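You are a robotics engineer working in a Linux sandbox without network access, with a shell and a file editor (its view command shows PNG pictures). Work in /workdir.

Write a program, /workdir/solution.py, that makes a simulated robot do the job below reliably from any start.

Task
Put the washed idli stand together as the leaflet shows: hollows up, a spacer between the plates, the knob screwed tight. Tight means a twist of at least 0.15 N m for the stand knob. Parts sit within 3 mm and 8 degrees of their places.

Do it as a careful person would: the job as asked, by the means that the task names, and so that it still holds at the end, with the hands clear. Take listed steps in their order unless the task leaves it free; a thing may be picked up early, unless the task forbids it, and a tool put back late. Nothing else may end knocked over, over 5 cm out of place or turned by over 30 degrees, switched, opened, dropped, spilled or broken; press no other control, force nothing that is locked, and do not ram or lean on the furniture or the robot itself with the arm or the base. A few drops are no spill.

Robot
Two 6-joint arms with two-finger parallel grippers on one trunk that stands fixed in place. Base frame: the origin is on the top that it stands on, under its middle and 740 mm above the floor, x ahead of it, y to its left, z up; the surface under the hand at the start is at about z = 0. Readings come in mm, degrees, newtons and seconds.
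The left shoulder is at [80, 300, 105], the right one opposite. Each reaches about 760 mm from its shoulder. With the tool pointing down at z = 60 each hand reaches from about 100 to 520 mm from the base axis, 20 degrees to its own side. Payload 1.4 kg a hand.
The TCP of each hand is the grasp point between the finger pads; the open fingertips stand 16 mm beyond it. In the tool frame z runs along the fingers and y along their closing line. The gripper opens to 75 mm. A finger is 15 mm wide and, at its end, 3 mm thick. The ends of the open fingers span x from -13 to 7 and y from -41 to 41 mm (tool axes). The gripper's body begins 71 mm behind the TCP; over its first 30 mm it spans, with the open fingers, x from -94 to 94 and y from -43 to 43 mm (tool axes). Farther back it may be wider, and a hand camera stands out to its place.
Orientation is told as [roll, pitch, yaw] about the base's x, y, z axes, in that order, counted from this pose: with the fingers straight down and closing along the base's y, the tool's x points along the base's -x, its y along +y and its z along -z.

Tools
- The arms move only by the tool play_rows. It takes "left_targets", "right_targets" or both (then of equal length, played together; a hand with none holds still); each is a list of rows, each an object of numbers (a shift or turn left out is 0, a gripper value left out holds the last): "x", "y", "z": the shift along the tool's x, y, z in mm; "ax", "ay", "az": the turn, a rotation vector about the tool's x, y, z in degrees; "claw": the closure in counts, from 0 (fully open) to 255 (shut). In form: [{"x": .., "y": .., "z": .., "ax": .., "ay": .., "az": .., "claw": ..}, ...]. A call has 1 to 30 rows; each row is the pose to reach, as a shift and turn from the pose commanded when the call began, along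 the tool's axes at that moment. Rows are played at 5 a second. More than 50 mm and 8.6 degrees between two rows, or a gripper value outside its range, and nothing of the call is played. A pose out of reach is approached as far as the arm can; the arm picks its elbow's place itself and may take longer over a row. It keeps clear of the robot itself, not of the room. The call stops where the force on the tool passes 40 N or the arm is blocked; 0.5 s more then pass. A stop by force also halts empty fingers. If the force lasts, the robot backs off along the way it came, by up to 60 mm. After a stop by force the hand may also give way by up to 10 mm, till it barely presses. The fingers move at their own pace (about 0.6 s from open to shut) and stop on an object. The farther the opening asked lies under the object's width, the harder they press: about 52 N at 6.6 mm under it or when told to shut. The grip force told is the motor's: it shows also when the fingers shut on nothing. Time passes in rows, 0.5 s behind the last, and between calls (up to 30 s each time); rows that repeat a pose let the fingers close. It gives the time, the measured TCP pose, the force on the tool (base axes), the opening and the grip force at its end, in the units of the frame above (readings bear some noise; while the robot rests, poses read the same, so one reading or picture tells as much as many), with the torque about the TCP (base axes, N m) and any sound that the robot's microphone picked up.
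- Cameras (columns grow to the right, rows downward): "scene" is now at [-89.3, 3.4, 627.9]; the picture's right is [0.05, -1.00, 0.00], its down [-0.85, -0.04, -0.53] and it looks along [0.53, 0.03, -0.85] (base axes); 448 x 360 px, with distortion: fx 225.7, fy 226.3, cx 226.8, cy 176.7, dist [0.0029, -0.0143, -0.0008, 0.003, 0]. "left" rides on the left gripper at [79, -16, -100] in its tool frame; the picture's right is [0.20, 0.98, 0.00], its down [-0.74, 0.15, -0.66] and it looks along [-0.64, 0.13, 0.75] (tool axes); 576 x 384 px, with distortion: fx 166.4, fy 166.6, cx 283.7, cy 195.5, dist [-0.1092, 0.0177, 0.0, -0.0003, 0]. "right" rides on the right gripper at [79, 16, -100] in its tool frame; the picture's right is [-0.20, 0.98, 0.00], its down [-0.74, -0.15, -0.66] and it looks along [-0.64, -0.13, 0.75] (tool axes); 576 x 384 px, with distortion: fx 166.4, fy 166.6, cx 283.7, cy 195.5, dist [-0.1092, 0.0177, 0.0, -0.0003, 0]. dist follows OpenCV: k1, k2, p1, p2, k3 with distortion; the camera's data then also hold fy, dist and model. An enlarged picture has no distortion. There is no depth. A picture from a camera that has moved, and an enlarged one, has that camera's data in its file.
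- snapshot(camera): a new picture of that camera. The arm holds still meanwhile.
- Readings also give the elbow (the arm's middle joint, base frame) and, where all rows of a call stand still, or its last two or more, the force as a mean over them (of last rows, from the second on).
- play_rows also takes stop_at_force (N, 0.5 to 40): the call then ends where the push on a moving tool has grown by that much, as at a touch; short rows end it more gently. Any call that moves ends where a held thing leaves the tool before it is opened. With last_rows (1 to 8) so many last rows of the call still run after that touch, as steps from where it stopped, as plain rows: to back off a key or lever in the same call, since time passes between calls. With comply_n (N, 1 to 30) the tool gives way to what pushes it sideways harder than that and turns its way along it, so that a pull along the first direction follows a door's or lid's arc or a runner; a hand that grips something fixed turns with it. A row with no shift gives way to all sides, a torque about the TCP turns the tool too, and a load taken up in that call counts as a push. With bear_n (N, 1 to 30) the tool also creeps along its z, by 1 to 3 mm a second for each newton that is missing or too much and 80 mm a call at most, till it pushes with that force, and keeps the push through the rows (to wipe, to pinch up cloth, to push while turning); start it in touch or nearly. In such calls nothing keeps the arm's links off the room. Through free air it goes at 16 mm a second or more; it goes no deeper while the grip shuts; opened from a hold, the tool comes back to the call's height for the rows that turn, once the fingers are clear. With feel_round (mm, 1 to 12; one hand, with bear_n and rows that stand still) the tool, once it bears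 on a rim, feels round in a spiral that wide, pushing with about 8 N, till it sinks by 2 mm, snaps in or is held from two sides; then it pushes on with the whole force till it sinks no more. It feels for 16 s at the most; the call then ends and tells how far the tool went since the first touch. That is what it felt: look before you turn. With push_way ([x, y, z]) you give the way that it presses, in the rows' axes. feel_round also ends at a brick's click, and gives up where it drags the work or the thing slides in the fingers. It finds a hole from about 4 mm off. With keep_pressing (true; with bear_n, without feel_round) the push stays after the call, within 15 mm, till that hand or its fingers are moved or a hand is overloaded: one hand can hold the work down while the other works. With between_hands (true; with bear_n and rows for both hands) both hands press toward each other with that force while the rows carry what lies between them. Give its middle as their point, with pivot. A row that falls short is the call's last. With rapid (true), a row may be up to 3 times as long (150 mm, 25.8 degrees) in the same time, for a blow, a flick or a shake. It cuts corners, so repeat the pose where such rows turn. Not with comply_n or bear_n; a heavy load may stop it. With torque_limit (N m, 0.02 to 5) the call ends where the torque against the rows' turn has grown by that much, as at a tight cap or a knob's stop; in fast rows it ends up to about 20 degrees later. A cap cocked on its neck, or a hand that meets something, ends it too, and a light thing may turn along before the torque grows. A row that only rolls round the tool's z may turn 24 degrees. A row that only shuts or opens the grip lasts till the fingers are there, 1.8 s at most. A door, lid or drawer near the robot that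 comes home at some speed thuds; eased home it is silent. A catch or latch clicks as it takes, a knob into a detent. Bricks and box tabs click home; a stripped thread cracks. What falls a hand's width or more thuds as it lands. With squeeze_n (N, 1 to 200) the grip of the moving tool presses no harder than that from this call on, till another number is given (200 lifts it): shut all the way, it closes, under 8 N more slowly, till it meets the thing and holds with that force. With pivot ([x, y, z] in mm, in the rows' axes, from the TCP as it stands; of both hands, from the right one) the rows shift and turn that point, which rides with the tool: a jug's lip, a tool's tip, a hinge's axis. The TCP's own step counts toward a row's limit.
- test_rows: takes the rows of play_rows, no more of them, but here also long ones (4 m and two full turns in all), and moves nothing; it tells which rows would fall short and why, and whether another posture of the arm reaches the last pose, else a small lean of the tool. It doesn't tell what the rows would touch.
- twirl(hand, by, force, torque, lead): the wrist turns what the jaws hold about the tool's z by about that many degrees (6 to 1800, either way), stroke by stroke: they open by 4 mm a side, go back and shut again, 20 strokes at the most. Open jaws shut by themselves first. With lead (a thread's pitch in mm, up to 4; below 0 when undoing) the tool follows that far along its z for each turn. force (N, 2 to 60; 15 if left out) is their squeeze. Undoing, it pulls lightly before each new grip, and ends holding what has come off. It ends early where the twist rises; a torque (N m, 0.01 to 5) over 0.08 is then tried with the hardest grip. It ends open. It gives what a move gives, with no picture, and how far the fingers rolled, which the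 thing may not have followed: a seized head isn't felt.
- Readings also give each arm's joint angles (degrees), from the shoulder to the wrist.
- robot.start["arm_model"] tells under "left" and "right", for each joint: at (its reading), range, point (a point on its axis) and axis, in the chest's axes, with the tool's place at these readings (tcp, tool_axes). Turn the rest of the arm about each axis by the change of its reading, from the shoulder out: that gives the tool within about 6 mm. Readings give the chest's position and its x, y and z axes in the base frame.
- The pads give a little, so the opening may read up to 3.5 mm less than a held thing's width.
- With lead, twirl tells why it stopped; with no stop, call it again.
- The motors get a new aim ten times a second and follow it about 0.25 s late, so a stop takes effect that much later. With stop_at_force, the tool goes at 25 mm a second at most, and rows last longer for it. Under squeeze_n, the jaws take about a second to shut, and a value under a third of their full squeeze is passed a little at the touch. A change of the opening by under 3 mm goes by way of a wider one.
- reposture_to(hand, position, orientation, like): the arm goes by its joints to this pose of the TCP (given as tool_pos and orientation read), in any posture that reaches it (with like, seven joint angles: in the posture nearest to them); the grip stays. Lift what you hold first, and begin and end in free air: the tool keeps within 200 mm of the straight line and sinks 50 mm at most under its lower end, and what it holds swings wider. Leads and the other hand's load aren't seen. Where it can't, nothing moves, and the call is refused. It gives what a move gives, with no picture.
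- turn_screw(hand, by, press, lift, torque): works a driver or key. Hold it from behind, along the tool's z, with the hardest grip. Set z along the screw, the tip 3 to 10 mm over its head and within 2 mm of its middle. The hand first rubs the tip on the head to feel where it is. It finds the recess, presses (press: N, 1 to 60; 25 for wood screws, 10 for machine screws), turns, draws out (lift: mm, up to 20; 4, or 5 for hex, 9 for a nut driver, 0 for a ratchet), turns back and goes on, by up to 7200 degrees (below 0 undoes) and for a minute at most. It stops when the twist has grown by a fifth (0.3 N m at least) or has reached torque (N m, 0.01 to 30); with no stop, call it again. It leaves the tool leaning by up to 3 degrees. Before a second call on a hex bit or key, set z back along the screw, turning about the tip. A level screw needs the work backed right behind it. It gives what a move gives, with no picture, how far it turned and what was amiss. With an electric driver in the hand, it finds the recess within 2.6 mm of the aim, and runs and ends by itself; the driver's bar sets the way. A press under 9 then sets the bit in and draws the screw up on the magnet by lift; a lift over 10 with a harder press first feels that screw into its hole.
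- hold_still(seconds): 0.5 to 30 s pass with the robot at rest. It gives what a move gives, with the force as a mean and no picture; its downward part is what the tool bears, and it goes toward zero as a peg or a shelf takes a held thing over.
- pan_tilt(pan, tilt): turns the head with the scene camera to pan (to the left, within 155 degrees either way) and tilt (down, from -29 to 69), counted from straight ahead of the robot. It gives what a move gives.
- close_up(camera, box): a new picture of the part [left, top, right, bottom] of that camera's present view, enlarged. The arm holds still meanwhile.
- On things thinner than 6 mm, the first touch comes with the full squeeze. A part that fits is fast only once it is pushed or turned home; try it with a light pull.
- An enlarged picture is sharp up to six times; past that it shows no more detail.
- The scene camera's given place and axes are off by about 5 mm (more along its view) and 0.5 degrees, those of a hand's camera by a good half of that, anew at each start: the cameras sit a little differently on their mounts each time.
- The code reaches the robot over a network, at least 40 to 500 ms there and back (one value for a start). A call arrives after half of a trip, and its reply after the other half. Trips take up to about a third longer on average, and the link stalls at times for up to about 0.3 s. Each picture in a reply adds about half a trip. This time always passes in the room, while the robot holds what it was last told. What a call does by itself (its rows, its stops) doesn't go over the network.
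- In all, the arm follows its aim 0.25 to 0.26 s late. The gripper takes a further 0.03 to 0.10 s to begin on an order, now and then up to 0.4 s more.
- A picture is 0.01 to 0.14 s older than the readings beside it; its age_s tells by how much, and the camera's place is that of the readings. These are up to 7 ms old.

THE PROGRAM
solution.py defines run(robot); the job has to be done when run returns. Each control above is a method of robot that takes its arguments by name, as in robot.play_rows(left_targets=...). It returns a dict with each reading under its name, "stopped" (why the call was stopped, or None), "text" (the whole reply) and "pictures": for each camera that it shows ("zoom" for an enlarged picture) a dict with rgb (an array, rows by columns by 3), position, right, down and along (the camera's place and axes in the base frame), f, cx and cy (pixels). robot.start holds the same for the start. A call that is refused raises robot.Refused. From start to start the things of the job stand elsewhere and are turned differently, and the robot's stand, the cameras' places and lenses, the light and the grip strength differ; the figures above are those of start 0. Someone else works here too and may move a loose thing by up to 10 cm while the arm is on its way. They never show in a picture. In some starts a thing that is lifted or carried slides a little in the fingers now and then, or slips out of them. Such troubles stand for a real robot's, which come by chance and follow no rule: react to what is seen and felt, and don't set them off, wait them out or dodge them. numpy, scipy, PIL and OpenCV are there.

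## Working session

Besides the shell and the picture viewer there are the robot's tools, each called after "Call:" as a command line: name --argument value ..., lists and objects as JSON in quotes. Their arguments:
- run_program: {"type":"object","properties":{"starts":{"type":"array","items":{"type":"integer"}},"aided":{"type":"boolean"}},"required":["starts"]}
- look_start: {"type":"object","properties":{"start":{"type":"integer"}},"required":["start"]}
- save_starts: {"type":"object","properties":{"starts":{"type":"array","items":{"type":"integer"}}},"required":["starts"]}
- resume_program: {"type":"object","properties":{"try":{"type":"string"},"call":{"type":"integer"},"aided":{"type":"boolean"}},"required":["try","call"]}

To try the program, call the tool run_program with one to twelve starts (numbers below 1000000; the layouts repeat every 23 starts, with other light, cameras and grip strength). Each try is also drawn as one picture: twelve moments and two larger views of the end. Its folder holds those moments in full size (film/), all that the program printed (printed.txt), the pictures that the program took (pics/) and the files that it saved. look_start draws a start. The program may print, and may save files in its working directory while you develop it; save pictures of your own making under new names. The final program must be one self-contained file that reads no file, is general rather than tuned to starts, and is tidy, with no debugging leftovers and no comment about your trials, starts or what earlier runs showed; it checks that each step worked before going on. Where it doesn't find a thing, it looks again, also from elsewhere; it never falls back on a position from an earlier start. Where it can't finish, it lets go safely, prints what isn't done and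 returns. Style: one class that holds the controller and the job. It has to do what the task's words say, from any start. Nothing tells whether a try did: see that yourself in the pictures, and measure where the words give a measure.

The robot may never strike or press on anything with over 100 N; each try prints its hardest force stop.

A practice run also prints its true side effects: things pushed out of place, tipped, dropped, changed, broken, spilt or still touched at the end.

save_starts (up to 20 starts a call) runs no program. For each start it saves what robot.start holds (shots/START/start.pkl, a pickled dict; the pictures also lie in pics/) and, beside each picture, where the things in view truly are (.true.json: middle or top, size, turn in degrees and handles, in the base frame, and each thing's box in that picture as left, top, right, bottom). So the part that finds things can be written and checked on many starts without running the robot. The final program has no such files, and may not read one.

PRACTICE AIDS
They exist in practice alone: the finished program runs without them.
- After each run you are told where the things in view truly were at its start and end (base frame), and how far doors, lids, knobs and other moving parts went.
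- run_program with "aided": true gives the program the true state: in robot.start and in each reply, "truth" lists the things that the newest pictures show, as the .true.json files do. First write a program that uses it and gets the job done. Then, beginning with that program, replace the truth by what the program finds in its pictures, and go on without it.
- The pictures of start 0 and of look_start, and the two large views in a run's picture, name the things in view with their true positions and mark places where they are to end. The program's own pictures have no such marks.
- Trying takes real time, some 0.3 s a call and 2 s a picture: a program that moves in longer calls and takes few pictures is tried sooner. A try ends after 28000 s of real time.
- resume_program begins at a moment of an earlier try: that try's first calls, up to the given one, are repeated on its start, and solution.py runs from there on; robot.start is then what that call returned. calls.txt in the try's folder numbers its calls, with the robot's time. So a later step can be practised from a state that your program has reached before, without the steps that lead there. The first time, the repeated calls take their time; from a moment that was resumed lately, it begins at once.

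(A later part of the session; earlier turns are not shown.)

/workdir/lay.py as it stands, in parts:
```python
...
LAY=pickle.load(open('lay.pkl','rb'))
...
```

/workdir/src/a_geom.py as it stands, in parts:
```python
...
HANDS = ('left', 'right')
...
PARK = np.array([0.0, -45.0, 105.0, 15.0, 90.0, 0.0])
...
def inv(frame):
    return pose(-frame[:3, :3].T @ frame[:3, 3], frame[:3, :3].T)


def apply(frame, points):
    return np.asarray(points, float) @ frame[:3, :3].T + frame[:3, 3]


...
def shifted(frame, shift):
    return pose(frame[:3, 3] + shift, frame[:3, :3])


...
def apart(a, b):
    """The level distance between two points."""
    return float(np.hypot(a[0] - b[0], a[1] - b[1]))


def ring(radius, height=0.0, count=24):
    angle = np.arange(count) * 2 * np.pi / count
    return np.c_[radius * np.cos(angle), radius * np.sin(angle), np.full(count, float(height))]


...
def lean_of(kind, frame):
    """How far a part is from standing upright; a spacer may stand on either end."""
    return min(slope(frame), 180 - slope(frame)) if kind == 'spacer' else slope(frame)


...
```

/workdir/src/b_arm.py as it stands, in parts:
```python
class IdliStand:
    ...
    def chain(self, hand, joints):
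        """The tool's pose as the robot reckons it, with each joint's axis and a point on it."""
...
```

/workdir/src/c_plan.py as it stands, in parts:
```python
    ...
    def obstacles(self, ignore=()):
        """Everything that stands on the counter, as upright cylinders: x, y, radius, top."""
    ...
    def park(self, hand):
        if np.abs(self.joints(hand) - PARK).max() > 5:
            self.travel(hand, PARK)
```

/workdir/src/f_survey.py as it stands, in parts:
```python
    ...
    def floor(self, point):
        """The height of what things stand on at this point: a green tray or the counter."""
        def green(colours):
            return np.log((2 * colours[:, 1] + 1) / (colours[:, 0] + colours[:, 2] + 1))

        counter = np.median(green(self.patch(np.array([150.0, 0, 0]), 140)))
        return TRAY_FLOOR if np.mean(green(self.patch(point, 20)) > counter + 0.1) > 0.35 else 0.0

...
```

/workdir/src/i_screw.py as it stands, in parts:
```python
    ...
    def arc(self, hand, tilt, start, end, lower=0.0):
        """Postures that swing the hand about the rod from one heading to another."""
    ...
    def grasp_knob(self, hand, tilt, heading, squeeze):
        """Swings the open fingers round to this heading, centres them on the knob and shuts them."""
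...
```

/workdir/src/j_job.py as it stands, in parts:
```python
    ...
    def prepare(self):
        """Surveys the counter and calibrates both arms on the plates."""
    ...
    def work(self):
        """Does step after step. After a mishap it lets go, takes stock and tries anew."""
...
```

View /workdir/runs/024_start77/film.png

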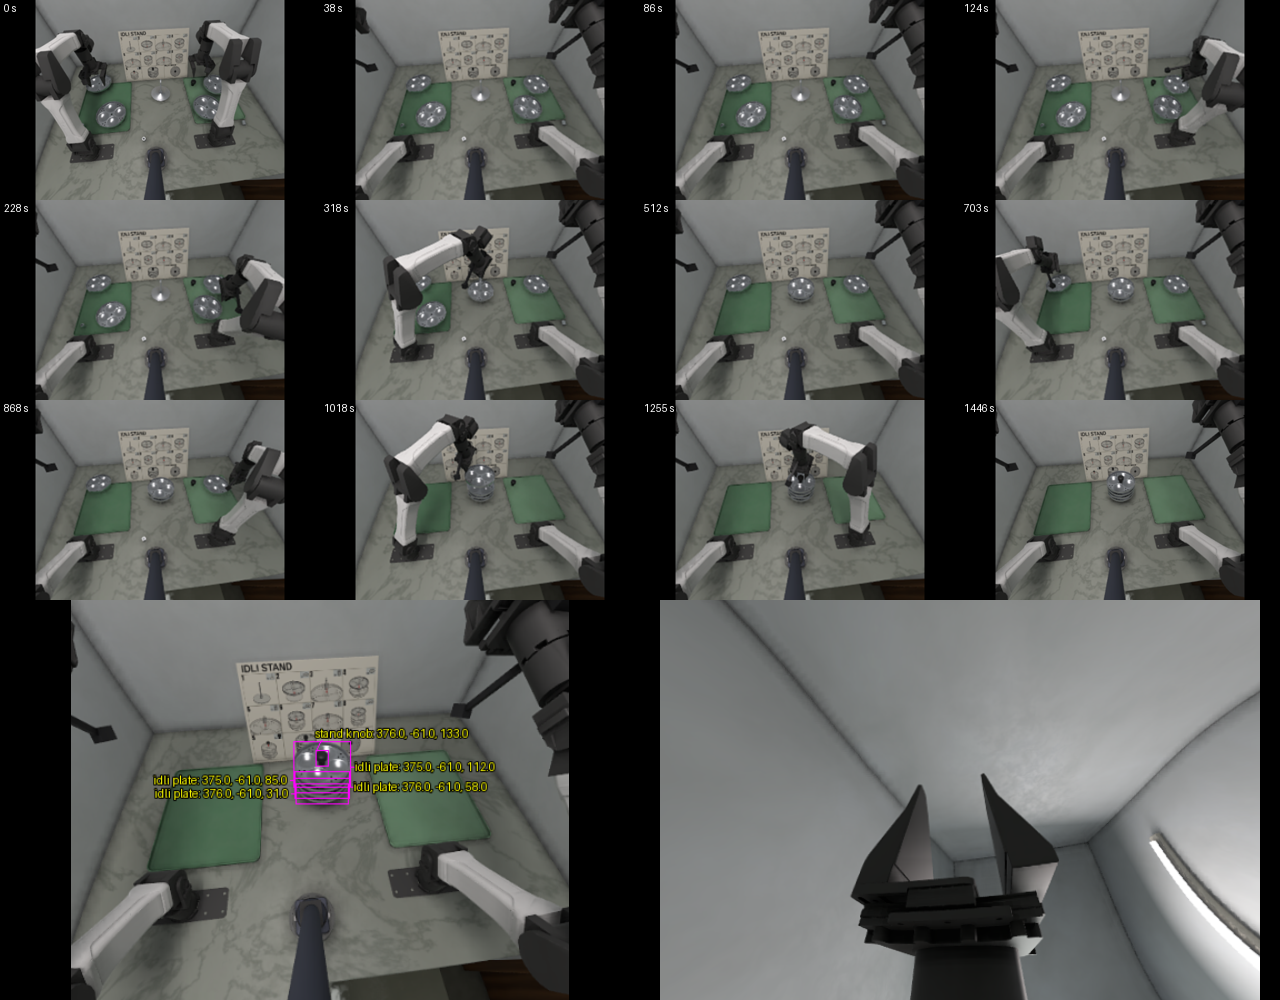

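```bash
cd /workdir && grep -v "knob slack\|see plate" runs/024_start77/notes.txt | sed -n 1,75p | cut -c1-210; grep -B6 -A3 "!!" runs/024_start73/notes.txt | cut -c1-200;  grep -B6 -A12 "!!" runs/024_start69/notes.txt | cut -c1-200
```

```text
1 0s survey
30 9s     see foot scene  [370.2 -58.3   0. ] -> [-0.1 -0.3  0.2 -0.  -0.   0. ] q0.92
31 9s     see knob scene  [ 418.7 -279.7   23.5] -> [-1.   0.2 -0.1 -0.  -0.   0. ] q0.94
32 9s     see spacer scene  [194.9 371.9  16. ] -> [ 0.2  0.1  0.   0.  -0.   0. ] q0.97
33 9s     see spacer scene  [90.7 56.1 12. ] -> [ 0.3 -0.5  0.   0.   0.  -0. ] q0.94
33 9s   = [370.1 -58.6   0.2] {'plate': '([247.1 229.9  17.8]/0 [ 233.1 -312.9   16.9]/0 [ 391.8 -423.5   17.9]/0 [486.9 338.3  17.2]/4)', 'spacer': '([195.1 372.   16. ]/0 [91.  55.6 12. ]/0)', 'knob': '([ 417
33 9s calibrate left
66 80s   = calibrate True
72 86s calibrate right
111 141s   = calibrate True
117 148s search
117 148s inspect spacer [541.6 318.8   9. ]/90
117 148s peer [541.6 318.8   9. ] 200
120 185s   = peer left
121 185s inspect spacer [ 387.2 -481.7    9. ]/90
121 185s peer [ 387.2 -481.7    9. ] 200
126 196s   = peer right
127 196s inspect spacer [213.4 227.7   9. ]/90
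127 196s peer [213.4 227.7   9. ] 200
132 208s   = peer left
133 208s   = inspect [204.1 221.3   9. ]/90
133 208s   = [370.1 -58.6   0.2] {'plate': '([247.1 229.9  17.8]/0 [ 233.1 -312.9   16.9]/0 [ 391.8 -423.5   17.9]/0 [486.9 338.3  17.2]/4)', 'spacer': '([195.1 372.   16. ]/0 [91.  55.6 12. ]/0 [204.1 221.3   
133 208s add plate
136 214s     see foot scene  [370.1 -58.6   0.2] -> [-0.1  0.   0.1  0.  -0.   0. ] q0.92
138 214s pick right plate [ 233.1 -312.9   16.9]/0 [-26.9 -73.2  18.8]/166
152 240s approach right plate
161 248s     see foot right  [370.  -58.6   0.3] -> None q0.40
162 248s     see foot scene  [370.  -58.6   0.3] -> [-0.8  0.   0.1  0.  -0.   0. ] q0.69
162 248s   = approach [370.  -58.6  33. ]/0
162 248s thread right plate [370.  -58.6  33. ]/0
174 262s lower right plate [370.  -58.6  33. ]/0
186 282s plate_seated
187 282s   = plate_seated True
187 282s add spacer
190 282s pick left spacer [195.1 372.   16. ]/0 [-1.6 -2.8 16.5]/150
194 291s     see spacer left  [195.1 372.   16. ] -> [-0.3  1.4  0.   0.  -0.  -0. ] q0.77
199 297s     see spacer left  [194.7 373.4  16.1] -> [-0.5 -0.8 -0.   0.   0.  -0. ] q0.95
202 301s     see spacer left held [193.  371.8  47.3] -> [ 0.2  0.2  0.4  0.1  0.2 -0. ] q0.83
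202 301s approach left spacer
206 307s   = approach [369.6 -58.5  45. ]/0
206 307s thread left spacer [369.6 -58.5  45. ]/0
207 307s     see spacer left held [371.2 -54.9 161.4] -> [ 3.1 -2.3 -1.4  1.   0.3 -0. ] q0.82
211 310s     see spacer left held [369.5 -59.1 152.3] -> [-3.3  2.   1.4 -0.7 -0.3 -0. ] q0.77
220 322s     see spacer left held [370.  -59.1 134.4] -> [ 0.1  0.4  0.2 -0.3 -0.4 -0. ] q0.78
220 322s lower left spacer [370.2 -58.4  44.6]/0
230 341s add plate
235 341s pick right plate [247.1 229.9  17.8]/0 [ 47.6 -61.9  18.3]/150
250 372s approach right plate
261 380s   = approach [369.6 -58.5  60. ]/0
261 380s thread right plate [369.6 -58.5  60. ]/0
270 390s lower right plate [369.6 -58.5  60. ]/0
280 407s plate_seated
281 407s   = plate_seated True
281 407s add spacer
282 407s plan_righting spacer [204.1 221.3   9. ]/90
293 407s   = plan_righting (left [-9.7  0.  -5. ]/48 ([170.   0.   0.] [130. -40.   0.] [190.  60.   0.] [170. -80.   0.] [ 110. -100.    0.] [90.  0.  0.] [230. 100.   0.] [230.  20.   0.]))
293 407s shift spacer [204.1 221.3   9. ]/90 left [-9.7  0.  -5. ]/48 ([170.   0.   0.] [130. -40.   0.] [190.  60.   0.] [170. -80.   0.] [ 110. -100.    0.] [90.  0.  0.] [230. 100.   0.] [230.  20.   0.])
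293 407s pick left spacer [204.1 221.3   9. ]/90 [-9.7  0.  -5. ]/48
297 421s     see spacer left  [204.1 221.3   9. ] -> None q0.06
297 421s !! pick the spacer is no longer where it was
297 421s let_go
301 429s survey
325 429s     see knob scene  [ 418.2 -279.7   23.5] -> [-0.4  0.2 -0.1 -0.  -0.   0. ] q0.94
326 429s     see spacer scene  [90.  56.1 12. ] -> [ 1.  -0.5  0.  -0.   0.  -0. ] q0.94
326 429s   = [370.1 -59.    0.3] {'plate': '([ 391.8 -423.5   17.9]/0 [486.8 338.3  17.3]/4)', 'spacer': '([91.  55.6 12. ]/0)', 'knob': '([ 417.8 -279.5   23.4]/0)'} ['[ 174.4 -641.1    0. ]/0', '[180.8 548.3 
326 429s spacer_seated
340 482s   = spacer_seated False
340 482s search
340 482s inspect spacer [543.1 319.    9. ]/90
340 482s peer [543.1 319.    9. ] 200
343 516s   = peer left
344 516s inspect spacer [ 387.1 -481.     9. ]/90
344 516s peer [ 387.1 -481.     9. ] 200
349 527s   = peer right
350 527s inspect spacer [475. 379.   9.]/90
379 442s   = plate_seated True
379 442s add spacer
380 442s     see plate scene  [372.  122.3  87. ] -> [-0.  0.  0. -0. -0. -0.] 
382 442s pick left spacer [216.9 163.   12. ]/0 [-1.5  1.3 16.9]/158
386 452s     see spacer left  [216.9 163.   12. ] -> [-0.3  0.5  0.2 -0.   0.   0. ] q0.92
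389 456s   FAR play_rows
389 456s !! pick the left hand was stopped: out of reach
389 456s let_go
393 464s survey
416 464s     see knob scene  [ 434.7 -173.9   23.5] -> [ 0.5 -0.3 -0.1 -0.  -0.   0. ] q0.88
280 336s lower left spacer [449.3  47.6  72.4]/0
290 353s add plate
291 353s     see plate scene  [449.3  47.6  60.4] -> [-1.3  1.8 -0.8  0.1  0.1  0. ] 
293 353s pick right plate [ 401.3 -313.8   18. ]/0 [ -4.8 -78.   17.7]/142
297 364s     see plate right  [ 401.3 -313.8   18. ] -> [-0.2 -0.9 -0.  -0.1  0.1 -0.2] 
305 372s     see plate right  [ 401.2 -314.8   18. ] -> None 
305 372s !! pick the plate is not between the fingers
305 372s let_go
309 380s plate_seated
310 380s     see plate scene  [448.   49.4  86.6] -> [ -0.   0. -27.   0.   0. -45.] 
310 380s   = plate_seated False
310 380s survey
329 380s     see knob scene  [ 385.5 -153.    23.5] -> [-0.6 -0.1 -0.1 -0.  -0.   0. ] q0.90
330 380s     see spacer scene  [ 327. -472.   12.] -> [ 0.7 -1.4  0.1  0.  -0.  -0. ] q0.87
330 380s   = [447.6  49.2   0.3] {'plate': '([ 401.3 -313.8   18. ]/0 [445.7 423.3  17.7]/0)', 'spacer': '([ 327.7 -473.4   12.1]/0)', 'knob': '([ 384.8 -153.1   23.4]/0)'} ['[ 254.5 -549.4    0. ]/0'
330 380s search
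330 380s   = [447.6  49.2   0.3] {'plate': '([ 401.3 -313.8   18. ]/0 [445.7 423.3  17.7]/0)', 'spacer': '([ 327.7 -473.4   12.1]/0)', 'knob': '([ 384.8 -153.1   23.4]/0)'} ['[ 254.5 -549.4    0. ]/0'
330 380s add plate
331 380s     see plate scene  [447.6  49.2  60. ] -> [-0. -0.  0. -0. -0. -0.] 
```

```bash
cd /workdir && grep -v "knob slack\|see plate\|peer" runs/024_start77/notes.txt | sed -n 62,135p | cut -c1-190; echo; grep -v "knob slack\|see plate\|peer" runs/024_start71/notes.txt | grep -A14 "search$\|plan_righting s" | cut -c1-190 | head -70
```

```text
340 482s search
340 482s inspect spacer [543.1 319.    9. ]/90
344 516s inspect spacer [ 387.1 -481.     9. ]/90
350 527s inspect spacer [475. 379.   9.]/90
365 549s inspect spacer [ 117.5 -481.3    9. ]/90
369 560s   = inspect [ 120.4 -483.     8.9]/91
369 560s   = [370.1 -59.    0.3] {'plate': '([ 391.8 -423.5   17.9]/0 [486.8 338.3  17.3]/4)', 'spacer': '([91.  55.6 12. ]/0 [ 120.4 -483.     8.9]/91)', 'knob': '([ 417.8 -279.5   23.4]/0)
371 566s add spacer
372 566s plan_righting spacer [ 120.4 -483.     8.9]/91
381 566s   = plan_righting (right [-9.8  0.1  4.7]/131 ([170.   0.   0.] [130. -40.   0.] [190.  60.   0.] [170. -80.   0.] [ 110. -100.    0.] [90.  0.  0.] [230.  20.   0.] [230. 100.   0.
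381 566s shift spacer [ 120.4 -483.     8.9]/91 right [-9.8  0.1  4.7]/131 ([170.   0.   0.] [130. -40.   0.] [190.  60.   0.] [170. -80.   0.] [ 110. -100.    0.] [90.  0.  0.] [230.  20.  
381 566s pick right spacer [ 120.4 -483.     8.9]/91 [-9.8  0.1  4.7]/131
385 580s     see spacer right  [ 120.4 -483.     8.9] -> [-2.2 -0.  -0.4  0.7  2.   0.2] q0.63
391 587s     see spacer right  [ 118.2 -483.1    8.5] -> [-1.8  0.3 -0.2 -0.6  0.9 -0.9] q0.72
394 591s     see spacer right held [ 117.  -483.1   41.7] -> [ 0.6  1.1  0.2 -0.2 -0.6 -0.1] q0.58
394 591s !! shift the spacer cannot be set down upright
394 591s let_go
395 598s set_down right [ 116.4 -482.8    8.3]/89
397 600s lower right spacer [ 116.4 -482.8    8.3]/89
400 603s     see spacer right held [ 117.  -483.1   13.5] -> [ 0.4  0.  -0.1  0.2  0.5  0.2] q0.71
408 617s survey
432 617s     see knob scene  [ 418.2 -279.7   23.5] -> [-0.3  0.2 -0.1 -0.  -0.   0. ] q0.94
433 617s     see spacer scene  [90.  56.1 12. ] -> [ 1.  -0.5  0.  -0.   0.  -0. ] q0.94
433 617s   = [370.2 -59.3   0.2] {'plate': '([ 391.8 -423.5   17.9]/0 [486.8 338.3  17.3]/4)', 'spacer': '([91.1 55.6 12. ]/0)', 'knob': '([ 417.8 -279.4   23.4]/0)'} ['[ 174.4 -641.1    0. 
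433 617s spacer_seated
446 667s   = spacer_seated False
446 667s search
446 667s inspect spacer [541.1 319.    9. ]/90
450 701s inspect spacer [ 387.1 -481.     9. ]/90
455 711s inspect spacer [475. 379.   9.]/90
468 732s inspect spacer [ 115.5 -481.3    9. ]/90
472 742s   = inspect [ 118.9 -482.4    8.9]/91
472 742s   = [370.2 -59.3   0.2] {'plate': '([ 391.8 -423.5   17.9]/0 [486.8 338.3  17.3]/4)', 'spacer': '([91.1 55.6 12. ]/0 [ 118.9 -482.4    8.9]/91)', 'knob': '([ 417.8 -279.4   23.4]/0)
474 749s add spacer
475 749s plan_righting spacer [ 118.9 -482.4    8.9]/91
481 749s   = plan_righting (right [-9.8 -0.1  4.7]/131 ([170.   0.   0.] [130. -40.   0.] [210.  40.   0.] [170. -80.   0.] [ 110. -100.    0.] [90.  0.  0.] [190. 100.   0.] [210. -40.   0.
481 749s shift spacer [ 118.9 -482.4    8.9]/91 right [-9.8 -0.1  4.7]/131 ([170.   0.   0.] [130. -40.   0.] [210.  40.   0.] [170. -80.   0.] [ 110. -100.    0.] [90.  0.  0.] [190. 100.  
481 749s pick right spacer [ 118.9 -482.4    8.9]/91 [-9.8 -0.1  4.7]/131
485 761s     see spacer right  [ 118.9 -482.4    8.9] -> [-2.3 -0.1 -0.4 -1.6  2.2 -0. ] q0.62
490 766s     see spacer right  [ 116.6 -482.5    8.5] -> [-1.4  0.4 -0.1  0.8  0.8 -0.5] q0.73
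493 771s     see spacer right held [ 115.5 -479.3   40.2] -> [ 0.1 -0.5  0.2 -0.1 -0.4 -0.1] q0.63
494 771s set_down right [170.    0.   14.6]/29
496 781s lower right spacer [170.    0.   14.6]/29
499 784s     see spacer right held [170.    0.5  19.6] -> [ 0.3 -0.1 -0.7  0.2  0.5  0.1] q0.90
507 798s     see spacer scene  [170.   0.  12.] -> [-6.1  7.1  0.   0.   0.  -0. ] q0.95
512 798s pick right spacer [163.9   7.1  12. ]/0 [-0.7 -1.9 16.9]/158
516 810s     see spacer right  [163.9   7.1  12. ] -> [ 0.4  0.3 -0.   0.  -0.  -0. ] q0.77
524 820s     see spacer right  [164.3   7.3  12. ] -> [ 1.2 -0.1  0.1  0.  -0.  -0. ] q0.98
527 823s     see spacer right held [165.8   6.5  46.5] -> [-0.6  0.6  0.2  0.2 -0.2 -0.1] q0.75
527 823s approach right spacer
536 830s   = approach [370.2 -59.2  71.9]/0
536 830s thread right spacer [370.2 -59.2  71.9]/0
537 830s     see spacer right held [369.3 -57.  157.2] -> [ 0.1 -0.5  0.1 -0.4 -0.9 -0.1] q0.75
540 833s     see spacer right held [370.5 -59.8 150.4] -> [ 0.   0.1  0.3 -0.  -0.4 -0.1] q0.67
546 842s     see spacer right held [370.2 -60.9 132.1] -> [ 0.1 -0.2  0.3  0.2 -0.1 -0. ] q0.67
546 842s lower right spacer [370.3 -61.1  72.5]/0
555 858s add plate
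558 858s pick right plate [ 391.8 -423.5   17.9]/0 [-15.3 -76.5  18.6]/158
570 878s approach right plate
599 902s   = approach [370.2 -59.2  86.8]/0
599 902s thread right plate [370.2 -59.2  86.8]/0
611 916s lower right plate [370.2 -59.2  86.8]/0
621 931s plate_seated
622 931s   = plate_seated True
622 931s add spacer
627 931s pick right spacer [91.1 55.6 12. ]/0 [ 0.3 -2.  16.9]/158
631 943s     see spacer right  [91.1 55.6 12. ] -> [ 0.5  0.3 -0.1  0.  -0.  -0. ] q0.92
637 950s     see spacer right  [91.5 55.9 11.9] -> [ 0.9  0.7  0.2  0.  -0.  -0. ] q0.92
640 954s     see spacer right held [92.1 54.6 41.7] -> [-0.2 -0.4 -0.1  0.2  0.2  0.1] q0.72
640 954s approach right spacer
649 961s   = approach [369.8 -59.1  98.2]/0
649 961s thread right spacer [369.8 -59.1  98.2]/0
650 961s     see spacer right held [368.6 -57.  156.1] -> [ 0.6 -0.9  0.2  0.5 -0.9 -0.1] q0.72
654 965s     see spacer right held [369.5 -60.9 148.8] -> [-0.7  1.2  0.3  0.  -0.3  0.1] q0.70

106 89s search
106 89s inspect spacer [ 437.5 -348.5    9. ]/90
110 124s inspect spacer [ 263.4 -320.5    9. ]/90
114 127s inspect spacer [ 374.2 -364.6    9. ]/90
125 133s inspect spacer [ 120.5 -424.7    9. ]/90
129 139s   = inspect [ 121.3 -426.1    9. ]/90
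129 139s   = [152.   15.7   0. ] {'plate': '([378.9 361.5  17.8]/0 [212.8 261.8  17.3]/0 [ 232.7 -261.7   17.8]/0 [ 393.1 -371.3   17.7]/0)', 'spacer': '([273.8  99.3  12. ]/0 [175.2 524.5  
129 139s add plate
132 144s     see foot scene  [152.   15.7   0. ] -> [ 0. -0.  0. -0. -0.  0.] q0.96
140 144s pick left plate [212.8 261.8  17.3]/0 [26.5 73.4 18.8]/166
154 165s approach left plate
160 169s     see foot left  [152.   15.7   0.1] -> None q0.36
161 169s     see foot scene  [152.   15.7   0.1] -> None q0.40
170 173s     see foot scene  [152.   15.7   0.1] -> [-0.  0.  0. -0. -0.  0.] q0.96
180 178s     see foot left  [152.   15.7   0.1] -> None q0.39
--
206 201s plan_righting spacer [ 121.3 -426.1    9. ]/90
209 201s   = plan_righting (right [-10.    0.1  -4.4]/70 ([350.   0.   0.] [330. -60.   0.] [410.   0.   0.] [370.  60.   0.] [390. -60.   0.] [ 290. -100.    0.] [310.  40.   0.] [290. -20.
209 201s shift spacer [ 121.3 -426.1    9. ]/90 right [-10.    0.1  -4.4]/70 ([350.   0.   0.] [330. -60.   0.] [410.   0.   0.] [370.  60.   0.] [390. -60.   0.] [ 290. -100.    0.] [310.  
209 201s pick right spacer [ 121.3 -426.1    9. ]/90 [-10.    0.1  -4.4]/70
213 208s     see spacer right  [ 121.3 -426.1    9. ] -> [-0.7  0.7  0.  -0.   0.1 -0.8] q0.90
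221 215s     see spacer right  [ 120.6 -425.4    9. ] -> [ 0.8  0.1  0.  -0.5 -0.9 -0.1] q0.98
224 217s     see spacer right held [ 121.5 -425.5   35.3] -> [-0.8 -0.2 -0.5 -0.3 -0.9 -0.1] q0.66
225 217s set_down right [350.    0.   14.5]/156
228 223s lower right spacer [350.    0.   14.5]/156
231 226s     see spacer right held [348.7  -0.1  20. ] -> [ 0.   0.  -0.1  0.8  0.7 -0.4] q0.75
237 233s     see spacer scene  [350.   0.  12.] -> [-5.1 -7.9  0.   0.   0.   0. ] q0.94
240 233s pick left spacer [273.8  99.3  12. ]/0 [-1.5  1.3 16.9]/158
244 241s     see spacer left  [273.8  99.3  12. ] -> [ 1.3 -1.  -0.1 -0.  -0.   0. ] q0.92
251 246s     see spacer left  [275.1  98.3  11.9] -> [ 0.6  0.6  0.1 -0.  -0.  -0. ] q0.95
254 249s     see spacer left held [273.8  99.8  44.1] -> [-0.4 -0.   0.3 -0.9 -0.5  0. ] q0.75
--
506 432s search
506 432s   = [151.4  15.4   0.2] {'plate': '([ 393.1 -371.3   17.7]/0)', 'spacer': '([257.8 493.5  12. ]/0)', 'knob': '([ 417.6 -226.5   23.4]/0)'} ['[ 172.  -591.8    0. ]/0', '[160. 598.  
506 432s add spacer
508 432s pick left spacer [257.8 493.5  12. ]/0 [-1.5 -1.3 16.9]/158
512 452s     see spacer left  [257.8 493.5  12. ] -> [ 0.6  0.8  0.2 -0.   0.   0. ] q0.86
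517 456s     see spacer left  [258.3 494.3  12.2] -> [ 0.9  1.   0.   0.   0.  -0. ] q0.92
520 458s     see spacer left held [259.1 494.8  45.8] -> [-0.2 -0.7  0.1  0.6 -0.5  0.1] q0.71
520 458s approach left spacer
525 464s   = approach [151.4  15.4  98.9]/0
525 464s thread left spacer [151.4  15.4  98.9]/0
526 464s     see spacer left held [150.9  16.2 155.3] -> [-1.1 -0.2 -0.1  0.2 -0.3  0. ] q0.71
530 466s     see spacer left held [151.2  15.6 147.8] -> [ 0.7  0.6  0.3 -0.1  0.1  0. ] q0.71
536 472s     see spacer left held [152.4  17.1 135.1] -> [-0.1 -0.1  0.  -0.2  0.2  0. ] q0.70
536 472s lower left spacer [152.5  16.3 100.2]/0
543 482s add plate
```

```bash
cd /workdir && cat > dry.py <<'E'
"""kinematic dry run of the whole job on the stored layouts, with noise and a moved thing"""
from lay import *
import traceback
R={'plate':80,'spacer':9,'knob':17}
class Dry(IdliStand):
    q=None
    def joints(s,h,told=None): return s.q[h].copy()
    def told_tool(s,h): return super().told_tool(h) if s.q is None else s.chain(h,s.q[h])[0]
    def play(s,h,P,since=None,**o): s.q[h]=np.array(P[-1])
    def claw(s,h,o,**k): s.reading[h+'_opening']=min(75,o if o else s.reading[h+'_opening']-14)
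    def holds(s,h,k): return True
    def see(s,kind,cam,near,held=False,surer=0): return near.copy()
    def see_plate(s,c,near,reach=0): return near
    def look(s,*a): return None
    def find_plates(s,*a): return []
    def survey(s):
        for h in HANDS: s.park(h)
    def search(s): pass
    def take_stock(s): s.survey()
    def short_rows(s,h,P): return []
    def allows(s,h,t): return True
    def calibrate(s,h):
        s.count=0; super().calibrate(h); s.error[h]=np.zeros(24); s.ev.append('v%d'%s.count); return True
    def travel(s,h,g,margin=22.):
        try: r=super().travel(h,g,margin)
        except Mishap: s.ev.append('NOWAY(%s %s -> %s)'%(h[0],s.q[h].round(),g.round())); raise
        s.count=getattr(s,'count',0)+1; return r
    def knob_slack(s): return s.slack
    def run_down(s,h,t,a,b): s.grasp_knob(h,t,a,12); s.play(h,s.arc(h,t,a,b)); s.slack=0
    def tighten(s,*a): super().tighten(*a); return .3
    def shift(s,kind,*a): s.ev.append('SHIFT '+kind); super().shift(kind,*a)
    def set_down(s,h,t): s.ev.append('down%s/%.0f'%(t[:2,3],lean_of(s.held[h][0],t))); super().set_down(h,t)
    def carry_stand(s,p): s.ev.append('CARRY%s'%(p-s.foot)[:2].round()); super().carry_stand(p)
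    def pick(s,h,kind,part,g): s.ev.append(kind[0]+h[0].upper()); super().pick(h,kind,part,g)
    def add(s,kind):
        if len(s.stack)==s.when: s.when=-1; s.disturb(kind)
        super().add(kind)
    def disturb(s,kind):
        rng=s.rng; what='stand' if rng.random()<.3 else kind; part=min(s.loose[kind],key=lambda p:apart(p[:3,3],s.foot))
        for _ in range(200):
            a=rng.uniform(0,7); d=rng.uniform(50,100)*np.array([np.cos(a),np.sin(a),0])
            p,r,ob=(s.foot+d,80 if s.stack else 60,s.obstacles([s.foot])) if what=='stand' else (part[:3,3]+d,R[kind],s.obstacles([part]))
            if (np.linalg.norm(ob[:,:2]-p[:2],axis=1)-ob[:,2]).min()<r+5 or any(apply(inv(b),p*[1,1,0])[0]>-r-25 and abs(apply(inv(b),p)[1])<w/2+r for b,w in s.bounds): continue
            if what=='stand' and any(s.floor(p+m) for m in ring(42,count=12)): continue
            break
        else: return
        if what=='stand':
            s.foot=p; s.stack=[shifted(f,d) for f in s.stack]
        else: s.loose[kind]=[q for q in s.loose[kind] if q is not part]+[shifted(part,d)]
        s.ev.append('<%s to %s>'%(what,p[:2].round()))
def trial(seed,calib_only=False):
    n=seed%23; D=LAY[n]; rng=np.random.default_rng(seed)
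    class Rb: start=dict(D['start']); Refused=KeyError
    s=Dry(Rb); s.q={h:PARK.copy() for h in HANDS}; s.ev=[]; s.rng=rng; s.when=rng.integers(8) if seed>=23 else -1
    off=np.r_[rng.normal(0,5,2),0]*(seed>=23)
    s.view=dict(D['view'],colour=D['view']['colour'].astype(np.float32)); s.bounds=[(shifted(b,off),w) for b,w in D['bounds']]; s.foot=D['foot']+off; s.loose={k:[shifted(p,off) for p in v] for k,v in D['loose'].items()}
    out=''; t0=time.time()
    try:
        s.prepare() if calib_only else s.work()
    except Unfinished as e: out='FAIL %s'%e
    except Exception: out='CRASH '+traceback.format_exc()
    print(seed,'L%d'%n,*s.ev[:30],out,'%.0fs'%(time.time()-t0),flush=True)
if __name__=='__main__':
    for seed in eval(sys.argv[1]): trial(seed,len(sys.argv)>2)
E
cat > par.sh <<'E'
#!/bin/sh
# par.sh script lo hi [arg]
cd /workdir; export OMP_NUM_THREADS=1
timeout ${T:-560} python3 $1 "range($2,$3,2)" $4 > /tmp/a.txt 2>&1 &
timeout ${T:-560} python3 $1 "range($2+1,$3,2)" $4 > /tmp/b.txt 2>&1; wait; cat /tmp/a.txt /tmp/b.txt
E
chmod +x par.sh; ./par.sh dry.py 0 46 c | cut -c1-220
```

```text
0 L0 v9 v8  1s
2 L2 v8 v8  1s
4 L4 v9 v8  1s
6 L6 v8 NOWAY(r [-28.   7. 100.  56. 105.  65.] -> [68. 19. 95. 23. 88. -2.]) FAIL the right arm finds no clear way 1s
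8 L8 v8 v9  1s
10 L10 v9 v8  1s
12 L12 v9 v9  1s
14 L14 v9 v8  1s
16 L16 v8 v8  1s
18 L18 v10 v8  1s
20 L20 v10 v9  1s
22 L22 v9 v9  1s
24 L1 v9 NOWAY(r [63. 26. 85. 26. 89. -2.] -> [-24.  -8. 116.  72.  61. -61.]) FAIL the right arm finds no clear way 1s
26 L3 v9 v9  1s
28 L5 v8 v9  1s
30 L7 v8 v9  1s
32 L9 NOWAY(l [66. 21. 87. 37. 89. -2.] -> [-21.  -1. 108.  68. 119.  51.]) FAIL the left arm finds no clear way 1s
34 L11 v9 v9  1s
36 L13 v9 NOWAY(r [64. 17. 97. 23. 88. -2.] -> [-47.  -3. 112.  70.  61. -59.]) FAIL the right arm finds no clear way 1s
38 L15 v9 v9  1s
40 L17 v8 v9  1s
42 L19 v9 NOWAY(r [64. 27. 83. 27. 89. -2.] -> [-23.  -3. 112.  70.  61. -59.]) FAIL the right arm finds no clear way 1s
44 L21 v9 v9  1s
1 L1 v9 NOWAY(r [64. 27. 84. 27. 89. -2.] -> [-23.  -8. 116.  72.  61. -61.]) FAIL the right arm finds no clear way 1s
3 L3 v9 v9  1s
5 L5 v8 v9  1s
7 L7 v8 v9  1s
9 L9 NOWAY(l [66. 21. 87. 37. 89. -2.] -> [-21.  -1. 109.  68. 119.  51.]) FAIL the left arm finds no clear way 1s
11 L11 v9 v9  1s
13 L13 v9 NOWAY(r [64. 18. 97. 23. 88. -2.] -> [-46.  -3. 112.  70.  61. -59.]) FAIL the right arm finds no clear way 1s
15 L15 v9 v9  1s
17 L17 v8 v9  1s
19 L19 v9 NOWAY(r [64. 27. 84. 27. 89. -2.] -> [-24.  -2. 111.  70.  61. -58.]) FAIL the right arm finds no clear way 1s
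21 L21 v9 v9  1s
23 L0 v9 v8  1s
25 L2 v8 v8  1s
27 L4 v9 v8  2s
29 L6 v8 NOWAY(r [-28.   7. 100.  56. 105.  65.] -> [68. 18. 95. 23. 88. -2.]) FAIL the right arm finds no clear way 1s
31 L8 v8 v9  2s
33 L10 v9 v8  1s
35 L12 v9 v9  1s
37 L14 NOWAY(l [-28.  11.  94.  58.  75. -68.] -> [ 67.  15. 100.  22.  88.  -2.]) FAIL the left arm finds no clear way 1s
39 L16 v8 v8  1s
41 L18 v10 v8  2s
43 L20 v10 v9  1s
45 L22 v9 v9  1s
```

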